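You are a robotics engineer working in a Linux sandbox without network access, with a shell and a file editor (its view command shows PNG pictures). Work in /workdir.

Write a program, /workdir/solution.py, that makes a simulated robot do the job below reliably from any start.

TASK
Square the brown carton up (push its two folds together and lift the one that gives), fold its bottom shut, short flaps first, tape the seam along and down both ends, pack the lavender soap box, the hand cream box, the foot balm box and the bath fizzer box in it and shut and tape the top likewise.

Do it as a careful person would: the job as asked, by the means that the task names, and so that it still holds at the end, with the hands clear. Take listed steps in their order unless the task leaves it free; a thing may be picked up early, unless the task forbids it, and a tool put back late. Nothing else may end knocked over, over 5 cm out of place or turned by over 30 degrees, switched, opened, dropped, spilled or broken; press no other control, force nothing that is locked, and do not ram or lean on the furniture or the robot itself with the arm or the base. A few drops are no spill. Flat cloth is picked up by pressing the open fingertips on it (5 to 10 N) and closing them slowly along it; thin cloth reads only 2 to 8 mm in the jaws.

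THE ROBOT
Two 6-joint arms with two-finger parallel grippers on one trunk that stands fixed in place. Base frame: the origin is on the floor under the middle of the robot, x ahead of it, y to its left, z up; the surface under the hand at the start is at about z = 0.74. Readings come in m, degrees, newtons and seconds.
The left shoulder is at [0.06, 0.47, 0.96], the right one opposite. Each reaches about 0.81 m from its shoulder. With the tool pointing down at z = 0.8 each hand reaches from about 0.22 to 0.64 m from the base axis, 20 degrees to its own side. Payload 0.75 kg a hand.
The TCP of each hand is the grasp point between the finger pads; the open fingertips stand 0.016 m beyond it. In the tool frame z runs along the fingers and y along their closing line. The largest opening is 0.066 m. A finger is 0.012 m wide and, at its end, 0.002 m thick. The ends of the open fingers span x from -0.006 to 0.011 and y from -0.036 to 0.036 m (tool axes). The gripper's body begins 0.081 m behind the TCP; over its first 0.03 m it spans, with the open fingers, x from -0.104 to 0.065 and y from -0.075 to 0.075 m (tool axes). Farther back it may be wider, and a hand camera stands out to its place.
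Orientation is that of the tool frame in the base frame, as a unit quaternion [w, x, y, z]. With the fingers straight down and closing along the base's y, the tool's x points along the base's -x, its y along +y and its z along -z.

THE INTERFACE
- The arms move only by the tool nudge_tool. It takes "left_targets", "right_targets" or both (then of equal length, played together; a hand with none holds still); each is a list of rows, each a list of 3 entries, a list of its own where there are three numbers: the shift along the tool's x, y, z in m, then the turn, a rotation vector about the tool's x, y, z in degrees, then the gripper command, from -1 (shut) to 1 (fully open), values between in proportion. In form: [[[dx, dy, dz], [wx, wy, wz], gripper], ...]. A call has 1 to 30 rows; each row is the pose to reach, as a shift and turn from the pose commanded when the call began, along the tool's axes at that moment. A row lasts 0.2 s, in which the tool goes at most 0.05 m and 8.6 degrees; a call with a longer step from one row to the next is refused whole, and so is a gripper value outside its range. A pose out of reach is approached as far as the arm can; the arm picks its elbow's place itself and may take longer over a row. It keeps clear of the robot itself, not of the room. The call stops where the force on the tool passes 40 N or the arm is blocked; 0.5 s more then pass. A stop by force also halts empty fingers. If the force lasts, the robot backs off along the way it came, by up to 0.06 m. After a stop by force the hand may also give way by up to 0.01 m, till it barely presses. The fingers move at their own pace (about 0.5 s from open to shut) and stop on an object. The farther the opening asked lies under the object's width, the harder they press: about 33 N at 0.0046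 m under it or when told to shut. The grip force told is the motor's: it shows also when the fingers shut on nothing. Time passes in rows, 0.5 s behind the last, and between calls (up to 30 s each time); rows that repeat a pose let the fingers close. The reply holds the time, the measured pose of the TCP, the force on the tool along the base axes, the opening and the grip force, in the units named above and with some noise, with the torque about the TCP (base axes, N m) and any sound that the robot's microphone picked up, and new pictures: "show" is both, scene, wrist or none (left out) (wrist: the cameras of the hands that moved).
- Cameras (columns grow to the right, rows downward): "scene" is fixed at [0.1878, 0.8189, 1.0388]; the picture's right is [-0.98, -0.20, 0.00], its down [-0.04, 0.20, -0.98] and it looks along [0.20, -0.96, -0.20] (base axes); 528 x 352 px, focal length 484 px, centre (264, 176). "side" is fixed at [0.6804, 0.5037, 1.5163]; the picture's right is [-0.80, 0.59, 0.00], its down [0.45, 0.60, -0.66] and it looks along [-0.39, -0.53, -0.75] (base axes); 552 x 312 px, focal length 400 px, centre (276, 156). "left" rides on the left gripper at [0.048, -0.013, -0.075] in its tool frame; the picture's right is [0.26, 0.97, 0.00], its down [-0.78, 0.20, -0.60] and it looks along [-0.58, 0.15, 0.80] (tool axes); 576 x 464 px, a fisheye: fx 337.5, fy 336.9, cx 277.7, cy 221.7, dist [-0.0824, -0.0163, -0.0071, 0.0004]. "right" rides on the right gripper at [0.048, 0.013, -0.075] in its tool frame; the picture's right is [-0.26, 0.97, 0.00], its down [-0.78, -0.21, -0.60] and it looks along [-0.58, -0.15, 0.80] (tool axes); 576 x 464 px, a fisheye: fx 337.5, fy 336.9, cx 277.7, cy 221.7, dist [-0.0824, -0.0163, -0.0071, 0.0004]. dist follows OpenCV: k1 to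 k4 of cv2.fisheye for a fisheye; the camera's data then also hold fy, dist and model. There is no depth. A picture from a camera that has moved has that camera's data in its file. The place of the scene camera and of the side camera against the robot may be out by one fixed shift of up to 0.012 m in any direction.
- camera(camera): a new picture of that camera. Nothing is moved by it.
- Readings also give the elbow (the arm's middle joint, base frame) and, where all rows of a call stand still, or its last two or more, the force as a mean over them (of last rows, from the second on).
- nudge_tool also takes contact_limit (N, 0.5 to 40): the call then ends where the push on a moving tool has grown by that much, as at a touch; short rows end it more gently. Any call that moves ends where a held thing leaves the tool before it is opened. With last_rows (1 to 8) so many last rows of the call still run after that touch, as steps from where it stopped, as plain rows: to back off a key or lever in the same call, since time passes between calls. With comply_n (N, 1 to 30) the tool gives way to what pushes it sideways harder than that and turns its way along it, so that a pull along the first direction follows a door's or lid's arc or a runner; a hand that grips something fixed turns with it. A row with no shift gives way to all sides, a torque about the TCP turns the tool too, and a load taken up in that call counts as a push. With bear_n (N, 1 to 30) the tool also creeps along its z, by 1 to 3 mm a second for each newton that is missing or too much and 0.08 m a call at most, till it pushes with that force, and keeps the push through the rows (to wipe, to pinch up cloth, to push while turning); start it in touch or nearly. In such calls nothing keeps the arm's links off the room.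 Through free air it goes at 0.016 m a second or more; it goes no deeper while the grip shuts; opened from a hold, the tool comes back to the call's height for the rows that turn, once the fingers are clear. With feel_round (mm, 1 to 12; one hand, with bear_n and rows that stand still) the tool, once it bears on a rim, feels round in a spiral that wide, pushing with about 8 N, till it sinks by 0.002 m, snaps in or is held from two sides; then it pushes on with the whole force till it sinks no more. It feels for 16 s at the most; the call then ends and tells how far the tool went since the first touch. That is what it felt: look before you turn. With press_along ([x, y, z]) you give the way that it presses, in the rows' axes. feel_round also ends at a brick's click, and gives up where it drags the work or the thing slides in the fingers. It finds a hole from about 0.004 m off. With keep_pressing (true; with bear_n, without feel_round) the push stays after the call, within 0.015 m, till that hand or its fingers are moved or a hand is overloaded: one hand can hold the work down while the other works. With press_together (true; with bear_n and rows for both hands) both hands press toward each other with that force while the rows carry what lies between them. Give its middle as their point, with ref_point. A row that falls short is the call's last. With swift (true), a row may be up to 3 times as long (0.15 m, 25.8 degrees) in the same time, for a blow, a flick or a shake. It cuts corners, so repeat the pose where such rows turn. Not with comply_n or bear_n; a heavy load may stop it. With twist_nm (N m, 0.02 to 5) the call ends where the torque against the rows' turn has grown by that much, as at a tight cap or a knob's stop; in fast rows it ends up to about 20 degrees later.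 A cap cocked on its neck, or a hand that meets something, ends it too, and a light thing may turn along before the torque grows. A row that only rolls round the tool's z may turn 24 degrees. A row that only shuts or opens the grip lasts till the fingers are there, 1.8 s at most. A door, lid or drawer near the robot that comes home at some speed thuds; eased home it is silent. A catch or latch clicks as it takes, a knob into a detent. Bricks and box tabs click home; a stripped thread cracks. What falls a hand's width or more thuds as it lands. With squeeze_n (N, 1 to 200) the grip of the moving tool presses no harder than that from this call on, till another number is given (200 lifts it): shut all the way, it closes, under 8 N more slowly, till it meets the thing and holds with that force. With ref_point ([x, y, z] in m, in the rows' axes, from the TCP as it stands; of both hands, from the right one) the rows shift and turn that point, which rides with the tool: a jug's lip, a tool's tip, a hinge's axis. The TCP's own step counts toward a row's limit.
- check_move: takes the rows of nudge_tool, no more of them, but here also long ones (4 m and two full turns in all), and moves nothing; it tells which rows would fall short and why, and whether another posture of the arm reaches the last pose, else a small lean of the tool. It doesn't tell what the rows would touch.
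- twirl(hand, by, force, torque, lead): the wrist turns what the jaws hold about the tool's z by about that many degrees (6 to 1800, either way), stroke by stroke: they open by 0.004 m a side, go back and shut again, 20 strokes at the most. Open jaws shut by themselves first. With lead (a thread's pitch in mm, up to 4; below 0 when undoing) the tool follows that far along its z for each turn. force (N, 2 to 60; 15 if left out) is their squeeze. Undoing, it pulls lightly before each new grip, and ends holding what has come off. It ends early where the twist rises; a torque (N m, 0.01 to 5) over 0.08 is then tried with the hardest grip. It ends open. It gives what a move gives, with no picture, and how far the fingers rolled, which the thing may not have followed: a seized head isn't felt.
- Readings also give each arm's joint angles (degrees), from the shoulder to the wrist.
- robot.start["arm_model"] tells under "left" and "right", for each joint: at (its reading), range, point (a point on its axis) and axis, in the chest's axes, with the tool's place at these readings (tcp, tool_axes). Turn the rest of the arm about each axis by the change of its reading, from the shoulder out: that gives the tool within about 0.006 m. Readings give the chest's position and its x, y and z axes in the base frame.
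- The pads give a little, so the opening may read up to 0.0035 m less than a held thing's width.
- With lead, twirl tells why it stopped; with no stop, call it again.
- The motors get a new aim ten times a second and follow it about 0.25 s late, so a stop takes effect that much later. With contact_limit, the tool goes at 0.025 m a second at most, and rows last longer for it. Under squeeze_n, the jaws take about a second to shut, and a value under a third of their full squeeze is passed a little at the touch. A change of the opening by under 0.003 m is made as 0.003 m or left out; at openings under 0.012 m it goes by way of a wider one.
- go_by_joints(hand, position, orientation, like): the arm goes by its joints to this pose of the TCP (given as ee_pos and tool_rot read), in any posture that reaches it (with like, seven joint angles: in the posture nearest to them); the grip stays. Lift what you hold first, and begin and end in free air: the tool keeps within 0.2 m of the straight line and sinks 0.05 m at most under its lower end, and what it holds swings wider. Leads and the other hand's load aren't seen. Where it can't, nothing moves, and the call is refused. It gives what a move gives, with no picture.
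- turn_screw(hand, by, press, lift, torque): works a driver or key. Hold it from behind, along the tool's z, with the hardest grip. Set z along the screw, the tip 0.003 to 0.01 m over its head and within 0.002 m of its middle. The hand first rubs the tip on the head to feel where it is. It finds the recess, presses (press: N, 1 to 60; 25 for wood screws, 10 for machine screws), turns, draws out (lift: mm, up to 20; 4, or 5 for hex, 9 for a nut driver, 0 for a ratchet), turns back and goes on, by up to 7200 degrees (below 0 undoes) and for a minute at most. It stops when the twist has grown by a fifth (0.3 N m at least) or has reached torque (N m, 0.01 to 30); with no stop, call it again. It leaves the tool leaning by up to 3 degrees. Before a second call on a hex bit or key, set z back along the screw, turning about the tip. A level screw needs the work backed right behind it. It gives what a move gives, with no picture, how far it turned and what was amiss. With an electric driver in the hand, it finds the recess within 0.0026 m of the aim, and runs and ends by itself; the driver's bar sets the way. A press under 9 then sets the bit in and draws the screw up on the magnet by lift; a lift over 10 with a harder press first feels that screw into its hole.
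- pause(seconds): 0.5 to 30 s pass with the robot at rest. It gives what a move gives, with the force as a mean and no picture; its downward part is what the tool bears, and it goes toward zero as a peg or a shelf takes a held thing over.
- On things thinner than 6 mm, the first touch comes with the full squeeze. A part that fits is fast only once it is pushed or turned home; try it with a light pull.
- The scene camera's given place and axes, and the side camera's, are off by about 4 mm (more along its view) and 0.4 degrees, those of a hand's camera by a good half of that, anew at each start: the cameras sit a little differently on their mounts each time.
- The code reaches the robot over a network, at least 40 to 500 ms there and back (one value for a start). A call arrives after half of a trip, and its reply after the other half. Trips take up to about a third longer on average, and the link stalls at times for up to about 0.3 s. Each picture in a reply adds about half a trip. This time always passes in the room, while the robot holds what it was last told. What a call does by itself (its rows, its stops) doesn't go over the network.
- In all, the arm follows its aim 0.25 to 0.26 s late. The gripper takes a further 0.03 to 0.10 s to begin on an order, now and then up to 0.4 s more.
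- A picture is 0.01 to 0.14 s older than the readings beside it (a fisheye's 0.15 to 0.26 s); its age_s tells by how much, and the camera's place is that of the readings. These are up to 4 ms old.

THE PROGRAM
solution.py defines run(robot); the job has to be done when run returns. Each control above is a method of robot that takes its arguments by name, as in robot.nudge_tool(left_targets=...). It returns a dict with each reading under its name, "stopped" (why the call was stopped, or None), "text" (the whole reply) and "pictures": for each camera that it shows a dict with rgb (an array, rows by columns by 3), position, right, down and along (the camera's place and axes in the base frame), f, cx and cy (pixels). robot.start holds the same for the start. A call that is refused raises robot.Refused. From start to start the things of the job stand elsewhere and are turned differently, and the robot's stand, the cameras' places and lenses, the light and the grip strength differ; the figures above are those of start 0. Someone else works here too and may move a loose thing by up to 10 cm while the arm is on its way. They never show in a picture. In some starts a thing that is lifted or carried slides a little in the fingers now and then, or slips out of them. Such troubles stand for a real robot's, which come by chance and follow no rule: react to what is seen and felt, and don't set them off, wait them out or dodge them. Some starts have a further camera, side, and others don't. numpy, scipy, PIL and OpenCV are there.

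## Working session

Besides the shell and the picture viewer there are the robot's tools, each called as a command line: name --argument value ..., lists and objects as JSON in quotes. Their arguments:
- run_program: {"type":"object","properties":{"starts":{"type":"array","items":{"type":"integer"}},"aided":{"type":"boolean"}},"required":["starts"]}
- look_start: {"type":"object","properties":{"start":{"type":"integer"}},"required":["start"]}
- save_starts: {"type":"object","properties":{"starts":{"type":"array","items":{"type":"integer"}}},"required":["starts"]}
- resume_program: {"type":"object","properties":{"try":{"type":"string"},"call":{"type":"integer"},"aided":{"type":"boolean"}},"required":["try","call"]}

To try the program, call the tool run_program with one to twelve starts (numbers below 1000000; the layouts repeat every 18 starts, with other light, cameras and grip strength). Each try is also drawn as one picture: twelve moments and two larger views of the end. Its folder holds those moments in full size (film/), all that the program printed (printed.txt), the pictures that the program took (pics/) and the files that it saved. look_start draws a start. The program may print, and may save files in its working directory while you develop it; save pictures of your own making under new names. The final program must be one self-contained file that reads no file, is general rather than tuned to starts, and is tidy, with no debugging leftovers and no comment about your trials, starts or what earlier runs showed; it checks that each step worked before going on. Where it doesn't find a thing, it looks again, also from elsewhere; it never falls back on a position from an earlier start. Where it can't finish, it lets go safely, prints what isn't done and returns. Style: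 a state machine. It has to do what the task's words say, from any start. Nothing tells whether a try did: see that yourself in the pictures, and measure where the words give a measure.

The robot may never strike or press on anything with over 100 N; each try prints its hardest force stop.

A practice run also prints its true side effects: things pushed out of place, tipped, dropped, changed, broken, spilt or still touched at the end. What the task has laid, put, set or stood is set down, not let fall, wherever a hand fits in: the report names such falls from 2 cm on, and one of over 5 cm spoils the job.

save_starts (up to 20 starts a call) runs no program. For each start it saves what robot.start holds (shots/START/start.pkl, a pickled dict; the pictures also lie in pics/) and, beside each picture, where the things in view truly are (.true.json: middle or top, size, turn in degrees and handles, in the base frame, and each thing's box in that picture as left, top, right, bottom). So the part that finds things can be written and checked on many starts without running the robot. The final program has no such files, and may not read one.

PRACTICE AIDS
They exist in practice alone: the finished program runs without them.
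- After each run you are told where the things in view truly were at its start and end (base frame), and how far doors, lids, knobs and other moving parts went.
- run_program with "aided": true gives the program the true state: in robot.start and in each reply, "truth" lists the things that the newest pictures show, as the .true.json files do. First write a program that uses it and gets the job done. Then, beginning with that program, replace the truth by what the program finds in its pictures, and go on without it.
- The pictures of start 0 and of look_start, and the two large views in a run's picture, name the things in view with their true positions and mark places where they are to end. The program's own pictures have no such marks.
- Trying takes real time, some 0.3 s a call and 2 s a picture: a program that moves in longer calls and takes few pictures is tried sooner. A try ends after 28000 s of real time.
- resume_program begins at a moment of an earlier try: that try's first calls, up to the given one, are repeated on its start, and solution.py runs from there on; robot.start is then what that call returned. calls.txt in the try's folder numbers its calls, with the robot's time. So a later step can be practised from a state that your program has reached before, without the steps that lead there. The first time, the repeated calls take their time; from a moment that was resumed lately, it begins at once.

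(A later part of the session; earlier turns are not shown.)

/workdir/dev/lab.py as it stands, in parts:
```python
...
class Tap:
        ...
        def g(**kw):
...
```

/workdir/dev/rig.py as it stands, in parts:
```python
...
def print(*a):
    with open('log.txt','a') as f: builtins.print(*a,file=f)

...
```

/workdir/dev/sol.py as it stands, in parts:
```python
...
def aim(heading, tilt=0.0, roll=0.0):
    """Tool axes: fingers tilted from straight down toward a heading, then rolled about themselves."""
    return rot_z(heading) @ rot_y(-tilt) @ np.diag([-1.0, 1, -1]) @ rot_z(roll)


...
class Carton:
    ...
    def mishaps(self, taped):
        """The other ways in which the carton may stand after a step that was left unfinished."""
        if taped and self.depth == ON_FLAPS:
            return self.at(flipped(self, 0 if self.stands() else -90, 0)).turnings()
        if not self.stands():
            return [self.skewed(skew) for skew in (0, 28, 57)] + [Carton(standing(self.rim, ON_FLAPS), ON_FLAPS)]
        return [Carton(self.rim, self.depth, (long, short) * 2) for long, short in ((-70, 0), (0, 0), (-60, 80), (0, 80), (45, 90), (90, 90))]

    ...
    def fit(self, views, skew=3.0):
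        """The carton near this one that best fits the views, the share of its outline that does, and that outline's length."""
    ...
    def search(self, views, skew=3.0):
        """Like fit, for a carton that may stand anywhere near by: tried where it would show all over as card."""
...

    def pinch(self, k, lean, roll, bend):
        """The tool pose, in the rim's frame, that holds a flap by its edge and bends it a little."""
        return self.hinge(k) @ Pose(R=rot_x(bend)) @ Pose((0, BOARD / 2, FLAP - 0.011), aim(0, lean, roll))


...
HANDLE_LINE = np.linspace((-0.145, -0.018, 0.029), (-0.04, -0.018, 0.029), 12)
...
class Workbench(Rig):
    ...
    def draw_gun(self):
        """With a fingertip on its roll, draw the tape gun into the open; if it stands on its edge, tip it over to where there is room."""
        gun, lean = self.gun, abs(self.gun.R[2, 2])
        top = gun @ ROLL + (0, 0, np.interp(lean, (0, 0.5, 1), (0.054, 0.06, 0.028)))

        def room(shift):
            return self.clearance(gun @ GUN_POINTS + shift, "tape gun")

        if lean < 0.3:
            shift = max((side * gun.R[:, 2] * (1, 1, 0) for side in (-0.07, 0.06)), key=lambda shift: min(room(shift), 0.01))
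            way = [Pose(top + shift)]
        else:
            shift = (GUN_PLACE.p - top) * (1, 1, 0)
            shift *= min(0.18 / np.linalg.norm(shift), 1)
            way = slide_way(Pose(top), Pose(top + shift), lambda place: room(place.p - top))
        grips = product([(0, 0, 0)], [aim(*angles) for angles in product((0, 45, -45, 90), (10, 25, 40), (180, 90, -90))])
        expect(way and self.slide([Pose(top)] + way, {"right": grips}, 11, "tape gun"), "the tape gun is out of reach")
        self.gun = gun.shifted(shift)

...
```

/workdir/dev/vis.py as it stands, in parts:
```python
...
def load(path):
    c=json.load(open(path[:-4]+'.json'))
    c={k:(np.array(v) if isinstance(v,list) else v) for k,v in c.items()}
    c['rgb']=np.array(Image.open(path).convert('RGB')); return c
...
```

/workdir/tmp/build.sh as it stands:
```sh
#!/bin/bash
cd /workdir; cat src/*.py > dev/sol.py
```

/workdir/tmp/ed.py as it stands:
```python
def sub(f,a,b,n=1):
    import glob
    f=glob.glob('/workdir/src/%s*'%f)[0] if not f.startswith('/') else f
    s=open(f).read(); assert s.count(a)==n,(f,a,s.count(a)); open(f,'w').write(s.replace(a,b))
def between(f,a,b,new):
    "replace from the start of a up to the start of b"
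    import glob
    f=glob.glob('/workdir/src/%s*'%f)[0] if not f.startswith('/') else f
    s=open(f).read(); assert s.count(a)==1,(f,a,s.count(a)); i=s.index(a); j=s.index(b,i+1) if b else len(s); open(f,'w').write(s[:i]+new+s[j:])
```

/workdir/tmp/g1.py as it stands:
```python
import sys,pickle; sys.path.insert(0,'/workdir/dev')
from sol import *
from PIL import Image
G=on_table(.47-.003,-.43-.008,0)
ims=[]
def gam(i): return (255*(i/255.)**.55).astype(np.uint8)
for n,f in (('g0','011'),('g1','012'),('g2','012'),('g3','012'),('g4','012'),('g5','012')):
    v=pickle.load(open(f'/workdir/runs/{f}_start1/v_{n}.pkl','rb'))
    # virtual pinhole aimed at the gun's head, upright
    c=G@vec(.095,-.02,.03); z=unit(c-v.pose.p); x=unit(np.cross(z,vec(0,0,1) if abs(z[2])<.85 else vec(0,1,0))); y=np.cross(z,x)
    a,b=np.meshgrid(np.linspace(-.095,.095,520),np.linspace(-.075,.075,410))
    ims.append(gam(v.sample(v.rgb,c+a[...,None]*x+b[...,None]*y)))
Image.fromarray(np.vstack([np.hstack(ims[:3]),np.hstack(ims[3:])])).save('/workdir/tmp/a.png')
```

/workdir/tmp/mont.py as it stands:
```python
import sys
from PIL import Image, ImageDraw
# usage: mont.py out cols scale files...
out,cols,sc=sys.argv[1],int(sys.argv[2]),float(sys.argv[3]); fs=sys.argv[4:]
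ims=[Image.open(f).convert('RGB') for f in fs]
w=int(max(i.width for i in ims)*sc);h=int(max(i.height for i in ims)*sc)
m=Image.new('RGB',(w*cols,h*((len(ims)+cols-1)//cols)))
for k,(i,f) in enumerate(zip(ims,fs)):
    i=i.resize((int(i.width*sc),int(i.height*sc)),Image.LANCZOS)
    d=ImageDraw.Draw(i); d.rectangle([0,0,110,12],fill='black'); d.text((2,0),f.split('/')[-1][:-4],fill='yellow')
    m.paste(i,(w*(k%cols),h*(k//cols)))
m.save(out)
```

```bash
cd /workdir; sed -n '1,/def draw_back/p' src/80_job.py
```

```text
# ----------------------------------------------------------------- the job

SQUARING_PLACE, CREASING_PLACE = on_table(0.39, -0.05, -90), on_table(0.38, -0.1, 110)
BOTTOM_PLACE, TOP_PLACE = on_table(0.395, -0.08, 167), on_table(0.385, -0.11, 158)
SQUARING, BOTTOM, TOP = "squaring the carton", "shutting and taping the bottom", "shutting and taping the top"
GUN_BACK, TRAY_BACK = "putting the tape gun back", "putting the tray back"
MOST_FAILURES, MOST_VISITS = 3, 12


class Job(Workbench):
    """The state machine. Each state is a method that returns the name of the next one, or raises Trouble."""

    def __init__(self, robot):
        super().__init__(robot)
        self.stroke = self.creased = None
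        self.to_do = [SQUARING, BOTTOM, *BOXES, TOP, GUN_BACK, TRAY_BACK]
        self.visits, self.failures = Counter(), Counter()

    def step(self, state):
        print(state.replace("_", " "))
        self.visits[state] += 1
        try:
            following = getattr(self, state)()
        except Exception as trouble:
            print("  failed:", trouble)
            self.failures[state] += 1
            following = "draw_back"
        return "give_up" if self.failures[state] > MOST_FAILURES or self.visits[following] > MOST_VISITS else following

    def done(self, part):
        self.to_do = [other for other in self.to_do if other != part]

    def survey(self):
        """Look over the table from high up and find the flat carton and the tray roughly."""
        self.views, self.sightings = [], []
        for y, tilt in ((0.16, -20), (0.16, -38), (0.44, -20)):
            self.move(Pose((0.28, y, 1.08), aim(0, tilt)), Pose((0.28, -y - 0.04, 1.08), aim(0, tilt)), speed=0.2)
            self.views += [self.look(hand) for hand in HANDS]
        (self.flat, flat_score), (self.tray, tray_score) = (max(map(spot, self.views), key=lambda found: found[1])
                                                            for spot in (spot_flat, spot_tray))
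        expect(min(flat_score, tray_score) > 0.25, "the flat carton or the tray does not show")
        self.table = Table(self.views, [self.flat @ corners_of(*FLAT_BLOCK), self.tray @ TRAY_SHAPE])
        return "calibrate"

    def calibrate(self):
        """Learn how far the motors' readings are out: the right arm's from the flat carton, the left's from the tray."""
        expect(self.sight("right", "flat", 9) > 4, "the right camera cannot make out the flat carton")
        expect(self.sight("left", "tray", 9) > 4, "the left camera cannot make out the tray")
        self.learn()
        return "take_stock"

    def take_stock(self):
        """Find the tape gun and the boxes, and map the free part of the table."""
        self.find_gun([view for view in self.views if view.hand == "right"])
        self.table = Table(self.views, [self.flat @ corners_of(*FLAT_BLOCK), self.tray @ TRAY_SHAPE]
                           + [self.gun @ corners_of(*part) for part in GUN_PARTS])
        self.find_boxes([view for view in self.views if view.hand == "left"][-5:], list(BOXES))
        self.tray_home = self.tray_home or self.tray
        return "clear_tray"

    def packing_place(self):
        """The best place to pack in: well on the table, and as far from the left shoulder as that hand reaches down into it."""
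        x = max(0.32, self.table.outline[:, 0, 0].min() + 0.055)
        return on_table(x, SHOULDER["left"][1] - np.sqrt(0.54 ** 2 - (x - SHOULDER["left"][0]) ** 2), 188)

    def picking_ease(self, boxes, rim):
        """How well boxes at these places can be picked up beside the carton with its long flaps spread."""
        blocks, ease = Carton(rim, ON_BOTTOM, (-75, 0, -75, 0)).blocks(), 1
        for name, place in boxes.items():
            ease = ease and min(ease, max(self.ease(plan, "carton", "tray", *BOXES, besides=blocks)
                                          for plan in picking_plans(place, BOXES[name])))
        return ease

    def clear_tray(self):
        """Slide the tray to the left, out of the carton's way."""
        def room(tray):
            boxes = {name: tray @ self.tray.inv() @ place for name, place in self.boxes.items()}
            value = min(self.clearance(tray @ block_points(*TRAY_BLOCK), "tray", *BOXES) / 0.02, (self.table.depth([tray.p]) - 0.055) / 0.03,
                        (self.table.depth([place.p for place in boxes.values()]) + 0.015) / 0.02)
            return value > 0 and min(value, self.picking_ease(boxes, standing(self.packing_place(), ON_BOTTOM)))

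        x, y = self.tray.p[:2]
        goals = [on_table(a, b, self.tray.yaw) for b in np.arange(0.34, y + 0.04, -0.015)
                 for a in sorted(np.arange(0.34, 0.52, 0.02), key=lambda a: abs(a - np.clip(x, 0.38, 0.44)))]
        goal = easiest(goals, room)
        if goal:
            self.forget("tray")
            self.slide_tray(goal)
            self.find_tray_and_boxes()
        return "align_flat"

    def squaring_ease(self, flat):
        opened = Carton(flat @ lying(0), ON_FLAPS)
        room = min(self.clearance(flat @ block_points(*FLAT_BLOCK), "carton") / 0.015, 
                   self.table.depth(flat @ [(NEAR_FOLD, 0, 0), (FAR_FOLD, 0, 0)]) / 0.01 - 7)
        ease = room > 0 and min(room, self.ease(squaring_plan(flat) + straightening_plan(flat, 40), "carton"))
        plans = pinching_plans(opened, ["right"], [0], swinging_up(opened, CREASING_PLACE @ Pose(R=rot_z(180))), SWING_BEND)
        return ease and min(ease, max((self.ease(plan, "carton") for plan in plans), default=0))

    def align_flat(self):
        """Drag the flat carton to where both hands can work on its folds."""
        places = [moved(SQUARING_PLACE, x, y, yaw) for x in np.arange(-0.09, 0.12, 0.015) for y in np.arange(-0.135, 0.1, 0.015)
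                  for yaw in (0, -10, 10, -20, 20)]
        goal = easiest(by_distance(places, SQUARING_PLACE), self.squaring_ease)
        expect(goal, "there is no room to square the carton")
        if self.squaring_ease(self.flat) < 0.5 * self.squaring_ease(goal):
            way = slide_way(self.flat, goal, lambda place: self.clearance(place @ block_points(*FLAT_BLOCK), "carton"))
            expect(way, "there is no way to drag the flat carton")
            spots = {"left": [(-0.03, 0, FLAT_TOP), (-0.07, -0.04, FLAT_TOP - 0.003)], "right": [(0.17, 0, FLAT_TOP)]}
            axes = {hand: [aim(SIDE[hand] * heading, tilt, roll)
                           for tilt, heading, roll in product((25, 12, 35), (70, 40, 90), (180, 90, -90))] for hand in HANDS}
            self.forget("flat")
            if self.slide([self.flat] + way, {hand: product(spots[hand], axes[hand]) for hand in HANDS}, 9, "carton"):
                self.flat = goal
            else:
                way = [Pose(place.p + (place.R - self.flat.R) @ FLAT_MIDDLE, self.flat.R) for place in [self.flat] + way[:9]]
                expect(self.slide(way, {"right": product([FLAT_MIDDLE], axes["right"])}, 11, "carton"), "the flat carton is out of reach")
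                self.flat = way[-1]
        return "sight_flat"

    def sight_flat(self):
        """Let both cameras see the flat carton, which also ties the two arms' errors together."""
        self.park("left")
        found = [self.sight(hand, "flat", 3) for hand in HANDS[::-1]]
        expect(found[0], "the flat carton does not show")
        self.learn()
        return "open_flat" if found[1] and self.squaring_ease(self.flat) > 0 else "align_flat"

    def open_flat(self):
        """Push the two folds together and lift the far one, which gives."""
        flat, force = self.flat, 6 + 4 * self.visits["open_flat"]
        self.take_up(squaring_plan(flat), (SHUT, OPEN))
        self.move(backstop(flat, -0.109, 0.02), poke(flat, 0.248, 0.02), speed=0.06)
        self.settle(*HANDS)
        self.move(backstop(flat, -0.109, 0.0025, 0, 4), poke(flat, 0.248, 0.007, 0, 7), speed=0.025)
        beside = self.eased("left", flat, 10)
        touches = backstop(beside, -0.09, 0.0025, 10, 4), poke(flat, 0.248, 0.007, 3, 7)
        self.move(*touches, speed=0.02)
        near, far = ((flat.inv() @ (self.arms[hand].pose @ touch.point))[0] for hand, touch in zip(HANDS, touches))
        expect(abs(far - near - 0.337) < 0.012, "the fingers are not on both folds")
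        self.move(backstop(beside, near, 0.0025, max(0.7 * force, 10), 5), poke(flat, far - 0.001, 0.025, force, 1), speed=0.03, hold=1)
        self.move(backstop(beside, near, 0.0025, force / 2, 4), [lift_fold(flat, near, a, force) for a in (25, 45, 65, 90)], speed=0.04)
        self.move(backstop(beside, near, 0.0025, 0, 3), [lift_fold(flat, near, a, 2) for a in (75, 60, 45, 33)], speed=0.06)
        self.move(backstop(flat, near - 0.04, 0.05), lift_fold(flat, near, 33, 0).shifted(flat.R @ (0.03, 0, 0.05)), speed=0.08)
        self.carton = half_open(flat @ Pose((near - NEAR_FOLD, 0, 0)))
        self.find_carton(skew=12)
        return "straighten"

    def straighten(self):
        """Bend the walls well past square, so that they spring back to it."""
        flat, first = self.carton.rim @ lying(self.carton.skew).inv(), min(88 - self.carton.skew, 80)
        self.take_up(straightening_plan(flat, first), (SHUT, OPEN))
        self.move(backstop(flat, -0.112, 0.004), straddle(flat, NEAR_FOLD, first, back=0.024), speed=0.05)
        beside = self.eased("left", flat, 3)
        self.move(backstop(beside, NEAR_FOLD, 0.0025, 2, 4), speed=0.025)
        stages = [(angle, 7, 3) for angle in np.linspace(first + 6, 85, 4)] + [(94, 8, 5)]
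        self.move(backstop(beside, NEAR_FOLD, 0.0025, 5, 4), [straddle(flat, NEAR_FOLD, *stage) for stage in stages], speed=0.06)
        flat = flat.shifted(0, 0, self.right.miss(straddle(flat, NEAR_FOLD, 94))[2])
        self.move(right=straddle(flat, NEAR_FOLD, 94, 7, 18), speed=0.03)
        self.move([backstop(flat, x, z) for x, z in ((-0.12, 0.02), (-0.16, 0.09), (-0.2, 0.16))], speed=0.12)
        angle = 94
        for stages in (((100, 5, 18), (112, 3, 16)),) + (((124, 1, 12), (136, 1, 12)),) * 3:
            flat = flat.shifted(self.right.miss(straddle(flat, NEAR_FOLD, angle)) * (1, 1, 0))
            self.move(right=[straddle(flat, NEAR_FOLD, max(a, angle), *forces) for a, *forces in stages], speed=0.05)
            height = (flat.inv() @ (self.right.pose @ UPPER_FINGER))[2] - 2 * BOARD
            angle = max(180 - np.degrees(np.arcsin(min(1, height / WIDTH))), 104)
            if angle > 132:
                break
        self.wait(4)
        flat = flat.shifted(self.right.miss(straddle(flat, NEAR_FOLD, angle)) * (1, 1, 0))
        self.move(right=[straddle(flat, NEAR_FOLD, a, 0, 2) for a in (125, 112, 100, 88)] + [straddle(flat, NEAR_FOLD, 86, up=0.06)], speed=0.05)
        self.carton = Carton(on_table(*flat.p[:2], flat.yaw) @ lying(0), ON_FLAPS)
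        self.find_carton(10, [self.carton.skewed(skew) for skew in (25, 50)])
        expect(abs(self.carton.skew) < 9, "the carton is not square yet")
        return "stand_up"

    def stand_up(self):
        """Swing the lying carton up by a flap, bottom upward."""
        carton = self.carton
        self.done(SQUARING)
        for yaw, y, x in product((-70, -90), (-0.1, -0.14, -0.06, -0.19), (0.38, 0.35, 0.42)):
            rims = swinging_up(carton, on_table(x, y, yaw))
            if (self.carton_room(rims[-1]) > 0.5 and all(self.clearance(carton.at(rim).points(), "carton") > 0.01 for rim in rims[2:])
                    and self.pinch(["right"], [0], rims, SWING_BEND)):
                self.find_carton()
                return "fold_short_flaps"
        raise Trouble("the lying carton is out of reach")

    def turning_ease(self, carton):
        shut = Carton(carton.rim, carton.depth, [90] * 4)
        swept = np.vstack([shut.at(flipped(shut, angle, 0.02)).points() for angle in (45, 90, 135)])
        room = self.clearance(swept, "carton") / 0.015
        return room > 0 and min(room, self.ease(flipping_plan(shut), "carton"))

    def closing_ease(self, carton):
        """For the bottom: long flaps, tape and turning over. For the top, where it cannot be moved in between: all flaps and tape."""
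        plan = folding_plan(carton.rim, min(*carton.angles[::2], 0) - 5) + taping_plan(carton.rim)
        if carton.depth == ON_BOTTOM:
            return self.ease(creasing_plan(carton) + plan, "carton")
        ease = self.ease(plan, "carton")
        return ease and min(ease, self.turning_ease(carton))

    def fold_short_flaps(self):
        """Fold both short flaps in and crease them, so that they stay down."""
        if self.carton.depth == ON_FLAPS:
            self.place_carton(lambda carton: self.ease(creasing_plan(carton), "carton"), CREASING_PLACE)
        else:
            self.place_carton(self.closing_ease, TOP_PLACE)
        carton = self.carton
        self.take_up(creasing_plan(carton), (0.054, 0.054))
        self.work(crease, carton, (0, 0.055, 0.054, 0.015), speed=0.06)
        self.settle(*HANDS, within=0.003)
        self.work(crease, carton, *[(angle, radius, 0.054, 0, force) for angle, radius, force in (
            (0, 0.055, 0), (20, 0.052, 2), (45, 0.048, 3), (70, 0.044, 5), (90, 0.04, 6), (110, 0.038, 6))], speed=0.05)
        for angle, opening in ((130, 0.036), (145, 0.028), (155, 0.022)):
            self.work(crease, carton, (angle, 0.036, opening, 0, 7), opening=opening, speed=0.02, hold=2, squeeze_n=15)
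        self.wait(5)
        self.work(crease, carton, (130, 0.036, 0.054), (90, 0.04, 0.054), (50, 0.05, 0.054, 0.02), opening=0.054, speed=0.06, squeeze_n=200)
        self.rise(*HANDS, height=0.045)
        self.carton.angles[1::2], self.creased = 90, carton.depth
        return "fold_long_flaps"

    def fold_long_flaps(self):
        """Fold both long flaps over and leave the left hand holding them down."""
        self.find_carton()
        if self.carton.depth == ON_FLAPS:
            self.place_carton(self.closing_ease, BOTTOM_PLACE)
        rim, first = self.carton.rim, min(*self.carton.angles[::2], 0) - 5
        self.take_up(folding_plan(rim, first), (OPEN, SHUT))
        self.work(fold, rim, (first, 0.055, 0.015), speed=0.06)
        self.settle(*HANDS, within=0.003)
        self.work(fold, rim, *[(angle, np.interp(angle, (35, 90), (0.055, 0.043)), 0, np.interp(angle, (-60, 35, 90), (0, 4, 8)))
                               for angle in np.linspace(first + 10, 90, 8)], speed=0.05)
        expect(all(self.arms[hand].miss(fold(rim, hand, 90, 0.043))[2] < 0.012 for hand in HANDS), "the long flaps do not go down")
        self.move([hold_seam(rim, *stage) for stage in ((0, 7, 7), (42, 7, 7), (42, 0, 15))], turn=20, hold=1)
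        self.left.holds, self.left.source = "flaps", hold_seam(rim, 42, 0, 15)
        expect(self.left.miss(self.left.source)[2] > -0.016, "the left hand is not on the flaps")
        self.carton.angles[::2] = 90
        self.move(right=[fold(rim, "right", 90, 0.04, 0.01), fold(rim, "right", 90, 0.04, 0.06).shifted(rim.R @ (0, 0.04, 0))], speed=0.06)
        return "fetch_gun"

    def fetch_gun(self):
        """Measure the carton under the left hand and take the tape gun."""
        self.find_carton()
        rim = self.carton.rim
        expect(np.abs(rim.inv() @ self.left.source.at - hold_seam(Pose(), 42, 0, 0).at).max() < 0.025, "the carton has shifted")
        expect(best_track(self.left, [hold_down(rim, 0.06), hold_down(rim, 0)], -0.9), "the carton stands too far from the left hand")
        self.take_gun()
        return "tape" if self.right.has_grip() and measure_hold(self.look("right"), self.right.pose) else "retake_gun"

    def retake_gun(self):
        """The gun has slipped in the fingers or out of them: take it afresh."""
        self.empty_hand("right")
        self.restore_gun()
        return "fetch_gun"

    def tape(self):
        """Lead the gun up the far wall and along the seam."""
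        rim = self.carton.rim
        self.move(self.left.source, speed=0.05)
        self.go("right", taping_plan(rim)[0][2])
        hold = measure_hold(self.look("right"), self.right.pose)
        if not hold:
            return "retake_gun"
        stroke = self.stroke = Stroke(self, rim, hold, (-0.15, 0, -0.02, 9, 0, 0))
        stroke.climb(0.003)
        stroke.run((-0.094, -0.004, 0.032, TOP_LEAN, 0, 0))
        stroke.correct(0.003)
        x = -0.087 + stroke.trail()
        stroke.run((x - 0.006, -0.004, 0.032, TOP_LEAN, 0, 0), (x, -0.004, SEAM, TOP_LEAN, 2, -6))
        stroke.roll(-0.005, x + 0.024, -0.036, -0.01)
        self.rise("left", height=0.075)
        self.move([hold_down(rim, 0.06), hold_down(rim, 0, 3), hold_down(rim, 0, 16)], speed=0.06, hold=1)
        stroke.roll(-0.008, 0.026, 0.06)
        stroke.expect_whole("the seam")
        return "tape_end"

    def tape_end(self):
        """Lead the gun over the near edge, down that wall, and tip it back, which cuts the tape."""
        stroke = self.stroke
        height = stroke.station[2]
        stroke.run((0.09, -0.008, height, TOP_LEAN, 1, -7), (0.094, -0.008, height + 0.018, 8, 0, 0))
        stroke.lean_over((0.094, -0.01, height + 0.022, EDGE_LEAN, 0, 0))
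        stroke.correct()
        stroke.feel_top()
        if stroke.hears("snap"):
            stroke.lay("the near edge", (0.07, -0.01, SEAM, EDGE_LEAN, 0, -5))
        stroke.feel_edge(-0.01, self.carton.skew)
        stroke.descend(-0.008)
        stroke.cut()
        self.done(BOTTOM if self.carton.depth == ON_FLAPS else TOP)
        return "return_gun"

    def return_gun(self):
        """Put the tape gun away and let go of the carton."""
        self.end_stroke()
        self.empty_hand("right")
        self.rise("left")
        self.left.holds = None
        return "check_tape"

    def check_tape(self):
        """See that the tape lies on the seam and holds the flaps down by itself."""
        part = BOTTOM if self.carton.depth == ON_FLAPS else TOP
        for _ in range(2):
            views = self.find_carton(guesses=[Carton(self.carton.rim, self.carton.depth, (45, 90) * 2)])
            if shows_tape(views, self.carton.rim):
                return "turn_over" if part == BOTTOM else "clear_carton"
        self.to_do.append(part)
        return "fold_long_flaps"

    def end_stroke(self):
        stroke, self.stroke = self.stroke, None
        if stroke:
            stroke.leave()

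    def turn_over(self):
        """Squeeze the carton between the hands and turn it onto its taped bottom, also from where it stands on its end."""
        if self.carton.stands() and not self.turning_ease(self.carton):
            self.place_carton(self.turning_ease, BOTTOM_PLACE)
        first = 0 if self.carton.stands() else 90
        carton = Carton(flipped(self.carton, -first, 0), ON_FLAPS, [90] * 4)
        self.take_up(flipping_plan(carton, first), (SHUT, OPEN))
        self.settle(*HANDS)
        self.work(flip, carton, (first, 0), (first, 0, 0, 8), speed=0.03, hold=1)
        self.heard = ""
        for last in range(first + 45, 181, 45):
            self.work(flip, carton, *[(angle, 0.02, 0, 8) for angle in np.linspace(last - 45, last, 5)], speed=0.08, turn=25)
            if "thud" in self.heard:
                self.work(flip, carton, (last, 0.02, 0.04), speed=0.05)
                break
        else:
            self.work(flip, carton, (180, -0.002, 0, 8), speed=0.04, hold=1)
            self.work(flip, carton, (180, 0, 0.04), speed=0.05)
        self.carton, *others = carton.turnings()
        self.find_carton(guesses=others)
        return "spread_flaps" if self.carton.depth == ON_BOTTOM else "turn_over"

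    def packing_ease(self, carton):
        rim = carton.rim
        swept = np.vstack([Carton(rim, ON_BOTTOM, (angle, 0) * 2).points() for angle in (-90, -120, -150)])
        ease = max(0, self.clearance(swept, "carton") / 0.015)
        ease = ease and min(ease, self.ease(packing_plan(rim) + spreading_plan(rim), "carton"))
        return ease and min(ease, self.picking_ease(self.boxes, rim))

    def spread_flaps(self):
        """Bend the long top flaps outward, to make room for the hand."""
        self.place_carton(self.packing_ease, self.packing_place(), range(-70, 41, 10))
        rim = self.carton.rim
        self.take_up(spreading_plan(rim), (OPEN, OPEN))
        self.settle(*HANDS, within=0.003)
        self.work(spread, rim, (0, 0.05, 0.012), speed=0.04)
        self.work(spread, rim, *[(angle, 0.05, 0, min(angle / 30, 4)) for angle in range(10, 151, 20)], speed=0.05)
        self.work(spread, rim, *[(angle,) for angle in range(130, 49, -20)], speed=0.06)
        self.rise(*HANDS, height=0.08)
        self.carton.angles[::2] = -80
        self.find_carton()
        expect(max(self.carton.angles[::2]) < -60, "the long flaps stand in the way")
        return "pick_box"

    def pick_box(self):
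        """Take the next box from the tray."""
        name = next(name for name in BOXES if name in self.boxes)
        box, arm, seat = BOXES[name], self.left, box_seat(self.carton.rim, BOXES[name])
        self.park("right")
        for _ in range(3):
            plans = sorted(picking_plans(self.boxes[name], box), key=lambda plan: plan[0][2][1].gap(seat)[1])
            plan = easiest(plans, lambda plan: 3 * self.ease(plan, name, "tray"))
            if not plan:
                self.find_tray_and_boxes()
                continue
            self.go("left", plan[0][2], OPEN)
            place, score = match_top([self.look("left")], box, self.boxes[name], 0.012, range(-6, 7, 2))
            if is_sure(place, score, self.boxes[name], 0.007):
                break
            self.find_boxes([], [name])
        else:
            raise Trouble(f"the hand cannot be brought over the {name}")
        grasp = place @ self.boxes[name].inv() @ plan[0][2][1]
        self.move(grasp.shifted(0, 0, 0.03), speed=0.06, opening=box_opening(box))
        self.settle("left")
        self.move(grasp, speed=0.04)
        self.settle("left")
        self.grip("left", SHUT, 7, squeeze_n=12)
        expect(abs(arm.width - box.size[1]) < 0.006, f"the fingers are not on the {name}")
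        arm.holds, arm.load, arm.source = name, box_grasp(box).inv() @ block_points(*box_block(box)), grasp
        self.boxes[name] = place
        self.move(grasp.shifted(0, 0, 0.08), speed=0.08, hold=1)
        expect(arm.has_grip(), f"the {name} has slipped out of the fingers")
        return "set_box"

    def set_box(self):
        """Set the box in the hand down in the carton."""
        arm = self.left
        name, seat = arm.holds, box_seat(self.carton.rim, BOXES[arm.holds])
        self.go("left", [seat.shifted(0, 0, 0.12), seat])
        self.settle("left", within=0.003)
        self.move(seat.shifted(0, 0, 0.04), speed=0.06)
        self.settle("left", within=0.003)
        self.lead(seat.shifted(0, 0, -0.002), speed=0.025, hold=1, contact_limit=12)
        expect(arm.pose.p[2] < seat.p[2] + 0.018, f"the {name} does not come down to the carton's floor")
        self.grip("left", arm.width + 0.009, 3, squeeze_n=200)
        arm.holds, arm.load = None, NO_LOAD
        del self.boxes[name]
        self.done(name)
        self.rise("left", height=0.12)
        if self.boxes:
            return "pick_box"
        self.find_carton()
        return "fold_short_flaps"

    def clear_carton(self):
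        """Slide the finished carton away from where the tray belongs."""
        carton, home = self.carton, Block(self.tray_home, *TRAY_BLOCK)

        def room(rim):
            return min(self.carton_room(rim), home.distance(carton.at(rim).points()) / 0.025)

        if room(carton.rim) < 0.5:
            shifts = sorted(product(np.arange(-0.04, 0.13, 0.02), np.arange(-0.26, 0, 0.02), [0]), key=np.linalg.norm)
            goal = easiest((carton.rim.shifted(shift) for shift in shifts), room)
            expect(goal, "there is no room for the finished carton")
            grips = product([(0, 0, BOARD)], [aim(heading, 20, roll) for heading in (60, 30, 90) for roll in (180, 90, -90)])
            expect(self.slide([carton.rim.toward(goal, t) for t in (0, 0.5, 1)], {"right": grips}, 11, "carton"), "the carton is out of reach")
            self.carton = carton.at(goal)
            self.find_carton()
        return "check_gun"

    def check_gun(self):
        """See that the tape gun lies where it was taken from, and lay it there if not."""
        self.restore_gun()
        self.done(GUN_BACK)
        return "return_tray"

    def return_tray(self):
        """Slide the tray back to where it stood."""
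        for _ in range(3):
            self.find_tray(self.inspect("left", self.tray @ TRAY_SHAPE, 2))
            if self.tray.gap(self.tray_home)[0] < 0.025:
                self.done(TRAY_BACK)
                return "finish"
            self.slide_tray(Pose(self.tray_home.p, self.tray.R))
        raise Trouble("the tray is not back in its place")

    def finish(self):
        """Take the hands clear."""
        for hand in HANDS:
            self.park(hand)
        return None

    # When a step has gone wrong.

    def empty_hand(self, hand):
        """Put back what a hand holds; if it has lost that, look for it."""
        arm = self.arms[hand]
        name = arm.holds
        if arm.has_grip():
            self.put_back(hand)
            return
        arm.holds, arm.load, below = None, NO_LOAD, on_table(*arm.pose.p[:2], self.gun.yaw)
        self.grip(hand, OPEN, 2, squeeze_n=200)
        if name == "tape gun":
            self.gun = below
        elif np.all(np.abs(self.carton.rim.inv() @ below.p)[:2] < BODY[:2] - 0.02):
            del self.boxes[name]
            self.done(name)
        else:
            self.find_boxes(self.inspect(hand, below @ TRAY_SHAPE, 3), [name])

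    def draw_back(self):
```

```bash
cd /workdir; ls runs/099_start41 | head -80 | tr '\n' ' '; cat dev/g1.py; cat tmp/a41.py | head -30
```

```text
calls.txt f_211_left.png f_211_right.png f_234_left.png f_234_right.png f_253_left.png f_253_right.png f_284_left.png f_284_right.png f_301_left.png f_301_right.png f_321_right.png f_327_right.png f_437_left.png f_437_right.png f_447_left.png f_447_right.png f_453_left.png f_453_right.png f_479_left.png f_479_right.png f_508_left.png f_508_right.png f_537_left.png f_537_right.png f_547_left.png f_547_right.png f_553_left.png f_553_right.png f_576_right.png f_582_right.png f_622_left.png f_622_right.png f_628_left.png f_628_right.png f_634_left.png f_634_right.png f_652_left.png f_652_right.png f_658_left.png f_658_right.png f_664_left.png f_664_right.png f_682_left.png f_682_right.png f_688_left.png f_688_right.png f_694_left.png f_694_right.png f_712_left.png f_712_right.png f_718_left.png f_718_right.png f_724_left.png f_724_right.png film.png fit_211.pkl fit_234.pkl fit_253.pkl fit_284.pkl fit_301.pkl fit_321.pkl fit_327.pkl fit_437.pkl fit_447.pkl fit_453.pkl fit_479.pkl fit_508.pkl fit_537.pkl fit_547.pkl fit_553.pkl fit_576.pkl fit_582.pkl fit_622.pkl fit_628.pkl fit_634.pkl fit_652.pkl fit_658.pkl fit_664.pkl fit_682.pkl """run the real states with logging; settings in dev/cfg.py"""
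from lab import *
import cfg, traceback
J=None
def wrap_method(cls,name,after):
    f=getattr(cls,name)
    def g(*a,**k):
        r=f(*a,**k); after(r,*a,**k); return r
    setattr(cls,name,g)
def draw(view,parts,name):
    im=np.ascontiguousarray(view.rgb).copy()
    for p in outline(view,parts)[1]: cv2.circle(im,(int(p[0]),int(p[1])),1,(255,0,0),-1)
    Image.fromarray(im).save(name)
def fitted(r,c,views,*a,**k):
    n=J.robot.n
    log('   fit#%d'%n,r[0].rim.p,'yaw %.1f skew %.1f'%(r[0].rim.yaw,r[0].skew),np.round(r[0].angles),'share %.2f n %d'%r[1:],'moved',np.round(1e3*(r[0].rim.p-c.rim.p)[:2]))
    if not os.path.exists('fit_%03d.pkl'%n): pickle.dump((c,views,J.robot.truth),open('fit_%03d.pkl'%n,'wb'))
    for v in views: draw(v,r[0].parts(),'f_%03d_%s.png'%(n,v.hand))
def packed(job):
    t=job.robot.truth; U=cfg.true_rim(job)
    for n in BOXES:
        if n not in job.boxes and n in t: log('   ',n,'in carton',np.round(1e3*(U.inv()@np.array(t[n]['centre'])-(0,0,FLOOR))),'yaw %.0f'%wrap(t[n]['yaw']-U.yaw),'tilt',t[n].get('tilt'))
def things(job,tag):
    tap=job.robot; cams=[c for c in ('side','scene') if c in CAMS]
    pic(job,'scene',tag); t=tap.truth; fr=tap.fresh
    if job.carton is None and job.flat is not None:
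        F=true_flat(job); log('   flat true',F.p,'%.1f'%F.yaw,'est-true',np.round((job.flat.p-F.p)*1e3),'%.1f'%(job.flat.yaw-F.yaw))
    elif job.carton is not None:
        try: truth_box(job,off=(0,0,0),cams=cams)
        except Exception as e: log('   no truth box',e)
        c=job.carton; log('   est centre',c.rim@vec(0,0,-.0505),'yaw %.1f skew %.1f'%(c.rim.yaw,c.skew),np.round(c.angles))
    if tag=='set_box' and not job.boxes: packed(job)
    if tag in ('take_stock','clear_tray','return_tray','spread_flaps','look_again'):
        g=t['grey gift tray']; log('   tray true',g['centre'],g['yaw'],'est-true',np.round((job.tray.p-g['centre'])*1e3))
        for n,p in job.boxes.items(): log('   ',n,t[n]['centre'],t[n]['yaw'],np.round((p.p-t[n]['centre'])[:2]*1e3),'%.0f'%(wrap(4*(p.yaw-t[n]['yaw']))/4))
def run(robot):
    global J,CAMS
    J,label=begin(robot); J.robot.verbose=cfg.VERBOSE
    CAMS=getattr(J,'cams',None) or list(robot.start['pictures']); J.cams=CAMS
    wrap_method(Carton,'search',fitted)
    def init(s,*a):
        Exception.__init__(s,*a); log('   TROUBLE',*a,[f.name for f in traceback.extract_stack() if 'sol.py' in f.filename][-5:]); st(J)
    Trouble.__init__=init
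    if hasattr(cfg,'hook'): cfg.hook(J,globals())
    state=getattr(cfg,'FROM',None) or label or 'survey'; first=True
    try:
        while state and (first or state not in cfg.UNTIL):
            if not first: snap(J,state)
            first=False; t0=time.process_time(); was=state
            state=J.step(state); log('   cpu %.1f'%(time.process_time()-t0))
            if was not in ('survey','fetch_gun','tape','pick_box') or state=='draw_back':
                try: things(J,was)
                except Exception as e: log('   things failed',repr(e))
        if state: snap(J,state)
    except Exception: log(traceback.format_exc())
import sys; sys.path.insert(0,'/workdir/tmp')
from pv import *
import sol; sol.DEBUG=True
d='099_start35'; j=snapshot(d,'check_gun',0); print(j.gun.p,j.gun.yaw)
for N in (['837','840'],['844','847'],['850','853','856']):
    V=[view(j,d,n+'_right') for n in N]; t0=time.time(); p,s=spot_gun(V,j.gun.p); print(N,p.p,round(p.yaw),'%.2f'%s,time.time()-t0)
d='099_start33'; j=snapshot(d,'look_again',0); ims=[]
for N in (['990','993'],['996','999'],['1002','1005'],['990','996','1002']):
    V=[view(j,d,n+'_right') for n in N]; p,s=spot_gun(V,j.gun.p); print(N,p@vec(0,0,.029),round(p.yaw),'%.2f'%s,p@vec(-.093,-.018,.029))
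    ims+=[cv2.resize(drawn(v,[p@q for q in GUN_SHAPE]),None,fx=.6,fy=.6) for v in V]
Image.fromarray(np.vstack([np.hstack(ims[:4]),np.hstack(ims[4:8])])).save('/tmp/m.png')
```

```bash
cd /workdir/tmp; cat > e1.py <<'EOF'
from ed import *
sub('60','''    def pinch(self, k, lean, roll, bend):''','''    def sort_flaps(self, views):
        """The same carton with each long flap at the angle that fits best, however far that is from where it was."""
        carton = self
        for k in (0, 2):
            trials = [Carton(carton.rim, carton.depth, np.where(np.arange(4) == k, angle, carton.angles)) for angle in range(-90, 91, 30)]
            carton = max((trial.fit(views) for trial in [carton] + trials), key=itemgetter(1))[0]
        return carton

    def pinch(self, k, lean, roll, bend):''')
sub('70','''        grips = product([(0, 0, 0)], [aim(*angles) for angles in product((0, 45, -45, 90), (10, 25, 40), (180, 90, -90))])
''','''        spots = [top] + [point + (0, 0, 0.016) for point in gun @ HANDLE_LINE[::-5] if lean > 0.9]
        grips = product(spots - top, [aim(*angles) for angles in product((0, 45, -45, 90), (10, 25, 40), (180, 90, -90))])
''')
EOF
python3 e1.py; cd ..; bash tmp/build.sh; grep -n "def easiest" -A16 src/*.py | cut -c1-150; cat > tmp/a48.py <<'EOF'
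import sys,pickle,glob
sys.path.insert(0,'/workdir/dev')
from lab import *
for f in sorted(glob.glob('/workdir/runs/099_start41/fit_*.pkl'))[10:]:
    c,views,t=pickle.load(open(f,'rb')); t0=time.time()
    fits=[g.search(views,3)[:2] for g in [c]+c.mishaps(False)]
    b,s=max(fits,key=lambda x:x[1]); t1=time.time(); r=b.sort_flaps(views)
    print(f[-7:-4],np.round(b.rim.p[:2],3),round(b.rim.yaw),np.round(b.angles),'%.2f'%s,'->',np.round(r.rim.p[:2],3),round(r.rim.yaw),np.round(r.angles),'%.2f'%r.fit(views)[1],'%.0f %.0f'%(t1-t0,time.time()-t1),' '.join('%s=%d'%(''.join(w[0] for w in n.split()[2:]),x['now']) for n,x in sorted(t.items()) if 'now' in x and 'top' in n))
EOF
python3 tmp/a48.py
```

```text
src/25_space.py:149:def easiest(options, ease):
src/25_space.py-150-    """The first option with an ease of 1 or more, else the one with the most; None if none is over 0."""
src/25_space.py-151-    best, most = None, 0
src/25_space.py-152-    for option in options:
src/25_space.py-153-        value = ease(option)
src/25_space.py-154-        if value >= 1:
src/25_space.py-155-            return option
src/25_space.py-156-        if value > most:
src/25_space.py-157-            best, most = option, value
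src/25_space.py-158-    return best
src/25_space.py-159-
src/25_space.py-160-
src/25_space.py-161-def slide_way(start, goal, room):
src/25_space.py-162-    """Places through which a thing can be slid from start to goal with room all round; None if there are none."""
src/25_space.py-163-    least = min(0.012, room(start) - 0.004, room(goal) - 0.004)
src/25_space.py-164-    for spread in np.linspace(0, 0.07, 150):
src/25_space.py-165-        stops = [start, moved(start.toward(goal, RANDOM.uniform(0, 1) ** 2), *RANDOM.normal(0, spread, 2), 0), goal]
479 [ 0.343 -0.166] 176 [10. 80.  1. 85.] 0.64 -> [ 0.343 -0.166] 176 [56. 80.  1. 94.] 0.73 12 4 btf=1 ftf=1 ltf=0 rtf=0
508 [ 0.342 -0.165] 177 [ 6. 91.  5. 85.] 0.63 -> [ 0.342 -0.162] 176 [53. 93.  6. 85.] 0.67 12 4 btf=1 ftf=1 ltf=0 rtf=0
537 [ 0.344 -0.163] 176 [ 55. 102.  51.  90.] 0.60 -> [ 0.344 -0.166] 175 [-107.  118.  -65.   90.] 0.51 13 3 btf=1 ftf=1 ltf=0 rtf=0
547 [ 0.343 -0.166] 176 [-9. 99.  3. 78.] 0.51 -> [ 0.343 -0.162] 175 [ 54. 104.   6.  73.] 0.62 13 4 btf=1 ftf=1 ltf=0 rtf=0
553 [ 0.343 -0.164] 176 [-6. 91.  4. 77.] 0.59 -> [ 0.343 -0.164] 176 [ 56. 128.   4.  70.] 0.71 14 4 btf=1 ftf=1 ltf=0 rtf=0
576 [ 0.319 -0.058] -143 [44. 90. 61. 92.] 0.80 -> [ 0.319 -0.058] -143 [44. 90. 61. 92.] 0.80 13 4 btf=3 ftf=0 ltf=0 rtf=0
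582 [ 0.318 -0.059] -143 [43. 90. 59. 87.] 0.82 -> [ 0.318 -0.059] -143 [43. 90. 50. 64.] 0.85 13 4 btf=2 ftf=0 ltf=0 rtf=0
622 [0.321 0.137] -139 [-81.  80. -60.  80.] 0.08 -> [0.352 0.166] -141 [30. 80. -1. 80.] 0.18 13 4 btf=1 ftf=0 ltf=0 rtf=0
628 [0.158 0.12 ] -91 [-77.   0. -70.  -0.] 0.19 -> [0.158 0.102] -102 [-75.   0. -60.  10.] 0.17 10 3 btf=1 ftf=0 ltf=0 rtf=0
634 [0.157 0.129] -90 [  0.  80. -16.  80.] 0.19 -> [0.158 0.126] -90 [-79.  81. -18.  80.] 0.23 11 3 btf=1 ftf=0 ltf=0 rtf=0
652 [0.158 0.065] -91 [-80.  80. -60.  79.] 0.22 -> [0.158 0.069] -91 [-80.  80. -30.  79.] 0.22 12 3 btf=1 ftf=0 ltf=0 rtf=0
658 [0.26  0.077] -81 [90. 90. 90. 90.] 0.12 -> [0.257 0.079] -84 [-17.  92.  79.  92.] 0.17 12 3 btf=1 ftf=0 ltf=0 rtf=0
664 [0.29  0.109] -151 [-68.  -0. -64.   0.] 0.30 -> [0.293 0.103] -152 [-16.   0. -53.   0.] 0.32 12 3 btf=1 ftf=0 ltf=0 rtf=0
682 [0.282 0.088] -85 [ -6.   8.  15. -26.] 0.08 -> [0.28  0.089] -89 [-43.  21.  75. -37.] 0.15 12 3 btf=1 ftf=0 ltf=0 rtf=0
688 [ 0.311 -0.063] -140 [18. -6.  0.  0.] 0.11 -> [ 0.308 -0.064] -140 [-81.  12.   0.   0.] 0.13 12 4 btf=1 ftf=0 ltf=0 rtf=0
694 [ 0.326 -0.053] -142 [32. 91. 36. 90.] 0.10 -> [ 0.329 -0.049] -144 [20. 91. 54. 90.] 0.12 13 4 btf=1 ftf=0 ltf=0 rtf=0
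712 [0.317 0.096] -109 [60. 89. 48. 90.] 0.16 -> [0.319 0.098] -109 [61. 87. 46. 90.] 0.17 13 4 btf=1 ftf=0 ltf=0 rtf=0
718 [ 0.307 -0.073] -140 [ 58. 110.  91.  86.] 0.12 -> [ 0.293 -0.066] -149 [ 48. 108.  38.  86.] 0.14 12 3 btf=1 ftf=0 ltf=0 rtf=0
724 [ 0.471 -0.219] 131 [10.  0. -2. 13.] 0.14 -> [ 0.47  -0.219] 131 [10. -0. 34. 15.] 0.21 11 3 btf=1 ftf=0 ltf=0 rtf=0
```

```bash
cd /workdir; R=runs/099_start41; python3 tmp/mont.py /tmp/m.png 4 0.62 $R/f_453_left.png $R/f_453_right.png $R/f_479_left.png $R/f_479_right.png $R/f_537_left.png $R/f_537_right.png $R/f_622_left.png $R/f_622_right.png; grep -n "TROUBLE\|>> \|!" $R/log.txt | sed -n '/fold long/,$p' | cut -c1-190 | head -70
```

```text
76:>> fold long flaps
83:>> fetch gun
89:>> tape
122:   TROUBLE no tape comes off the roll on the far end ['step', 'tape', 'climb']
124:>>   failed: no tape comes off the roll on the far end
129:>> draw back
132:   ! 422 stopped in row 11 (right hand): the force on the tool changed by as much as was asked; the commanded pose now lies on the row's line, as far along as the tool got
137:>> look again
154:>> fold long flaps
157:   TROUBLE the long flaps do not go down ['step', 'fold_long_flaps', 'expect']
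159:>>   failed: the long flaps do not go down
164:>> draw back
169:>> look again
186:>> fold short flaps
187:   TROUBLE the fingers missed the flap ['fold_short_flaps', 'place_carton', 'carry_carton', 'pinch', 'expect']
189:>>   failed: the fingers missed the flap
194:>> draw back
199:>> look again
216:>> fold short flaps
217:   TROUBLE the fingers missed the flap ['fold_short_flaps', 'place_carton', 'carry_carton', 'pinch', 'expect']
219:>>   failed: the fingers missed the flap
224:>> draw back
229:>> look again
246:>> fold long flaps
253:>> fetch gun
259:>> tape
260:   TROUBLE the right hand cannot reach [0.442 0.03  1.083] ['step', 'tape', 'go', 'expect']
262:>>   failed: the right hand cannot reach [0.442 0.03  1.083]
267:>> draw back
272:>> look again
294:   TROUBLE the carton does not stand as it should ['step', 'look_again', 'find_carton']
296:>>   failed: the carton does not stand as it should
306:>> draw back
311:>> look again
333:   TROUBLE the carton does not stand as it should ['step', 'look_again', 'find_carton']
335:>>   failed: the carton does not stand as it should
345:>> draw back
350:>> look again
372:   TROUBLE the carton does not stand as it should ['step', 'look_again', 'find_carton']
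374:>>   failed: the carton does not stand as it should
384:>> draw back
389:>> look again
411:   TROUBLE the carton does not stand as it should ['step', 'look_again', 'find_carton']
413:>>   failed: the carton does not stand as it should
423:>> give up
424:   TROUBLE the tray does not show ['step', 'give_up', 'return_tray', 'find_tray', 'expect']
426:>> Not done: shutting and taping the bottom; packing the lavender soap box; packing the hand cream box; packing the foot balm box; packing the bath fizzer box; shutting and taping the to
```

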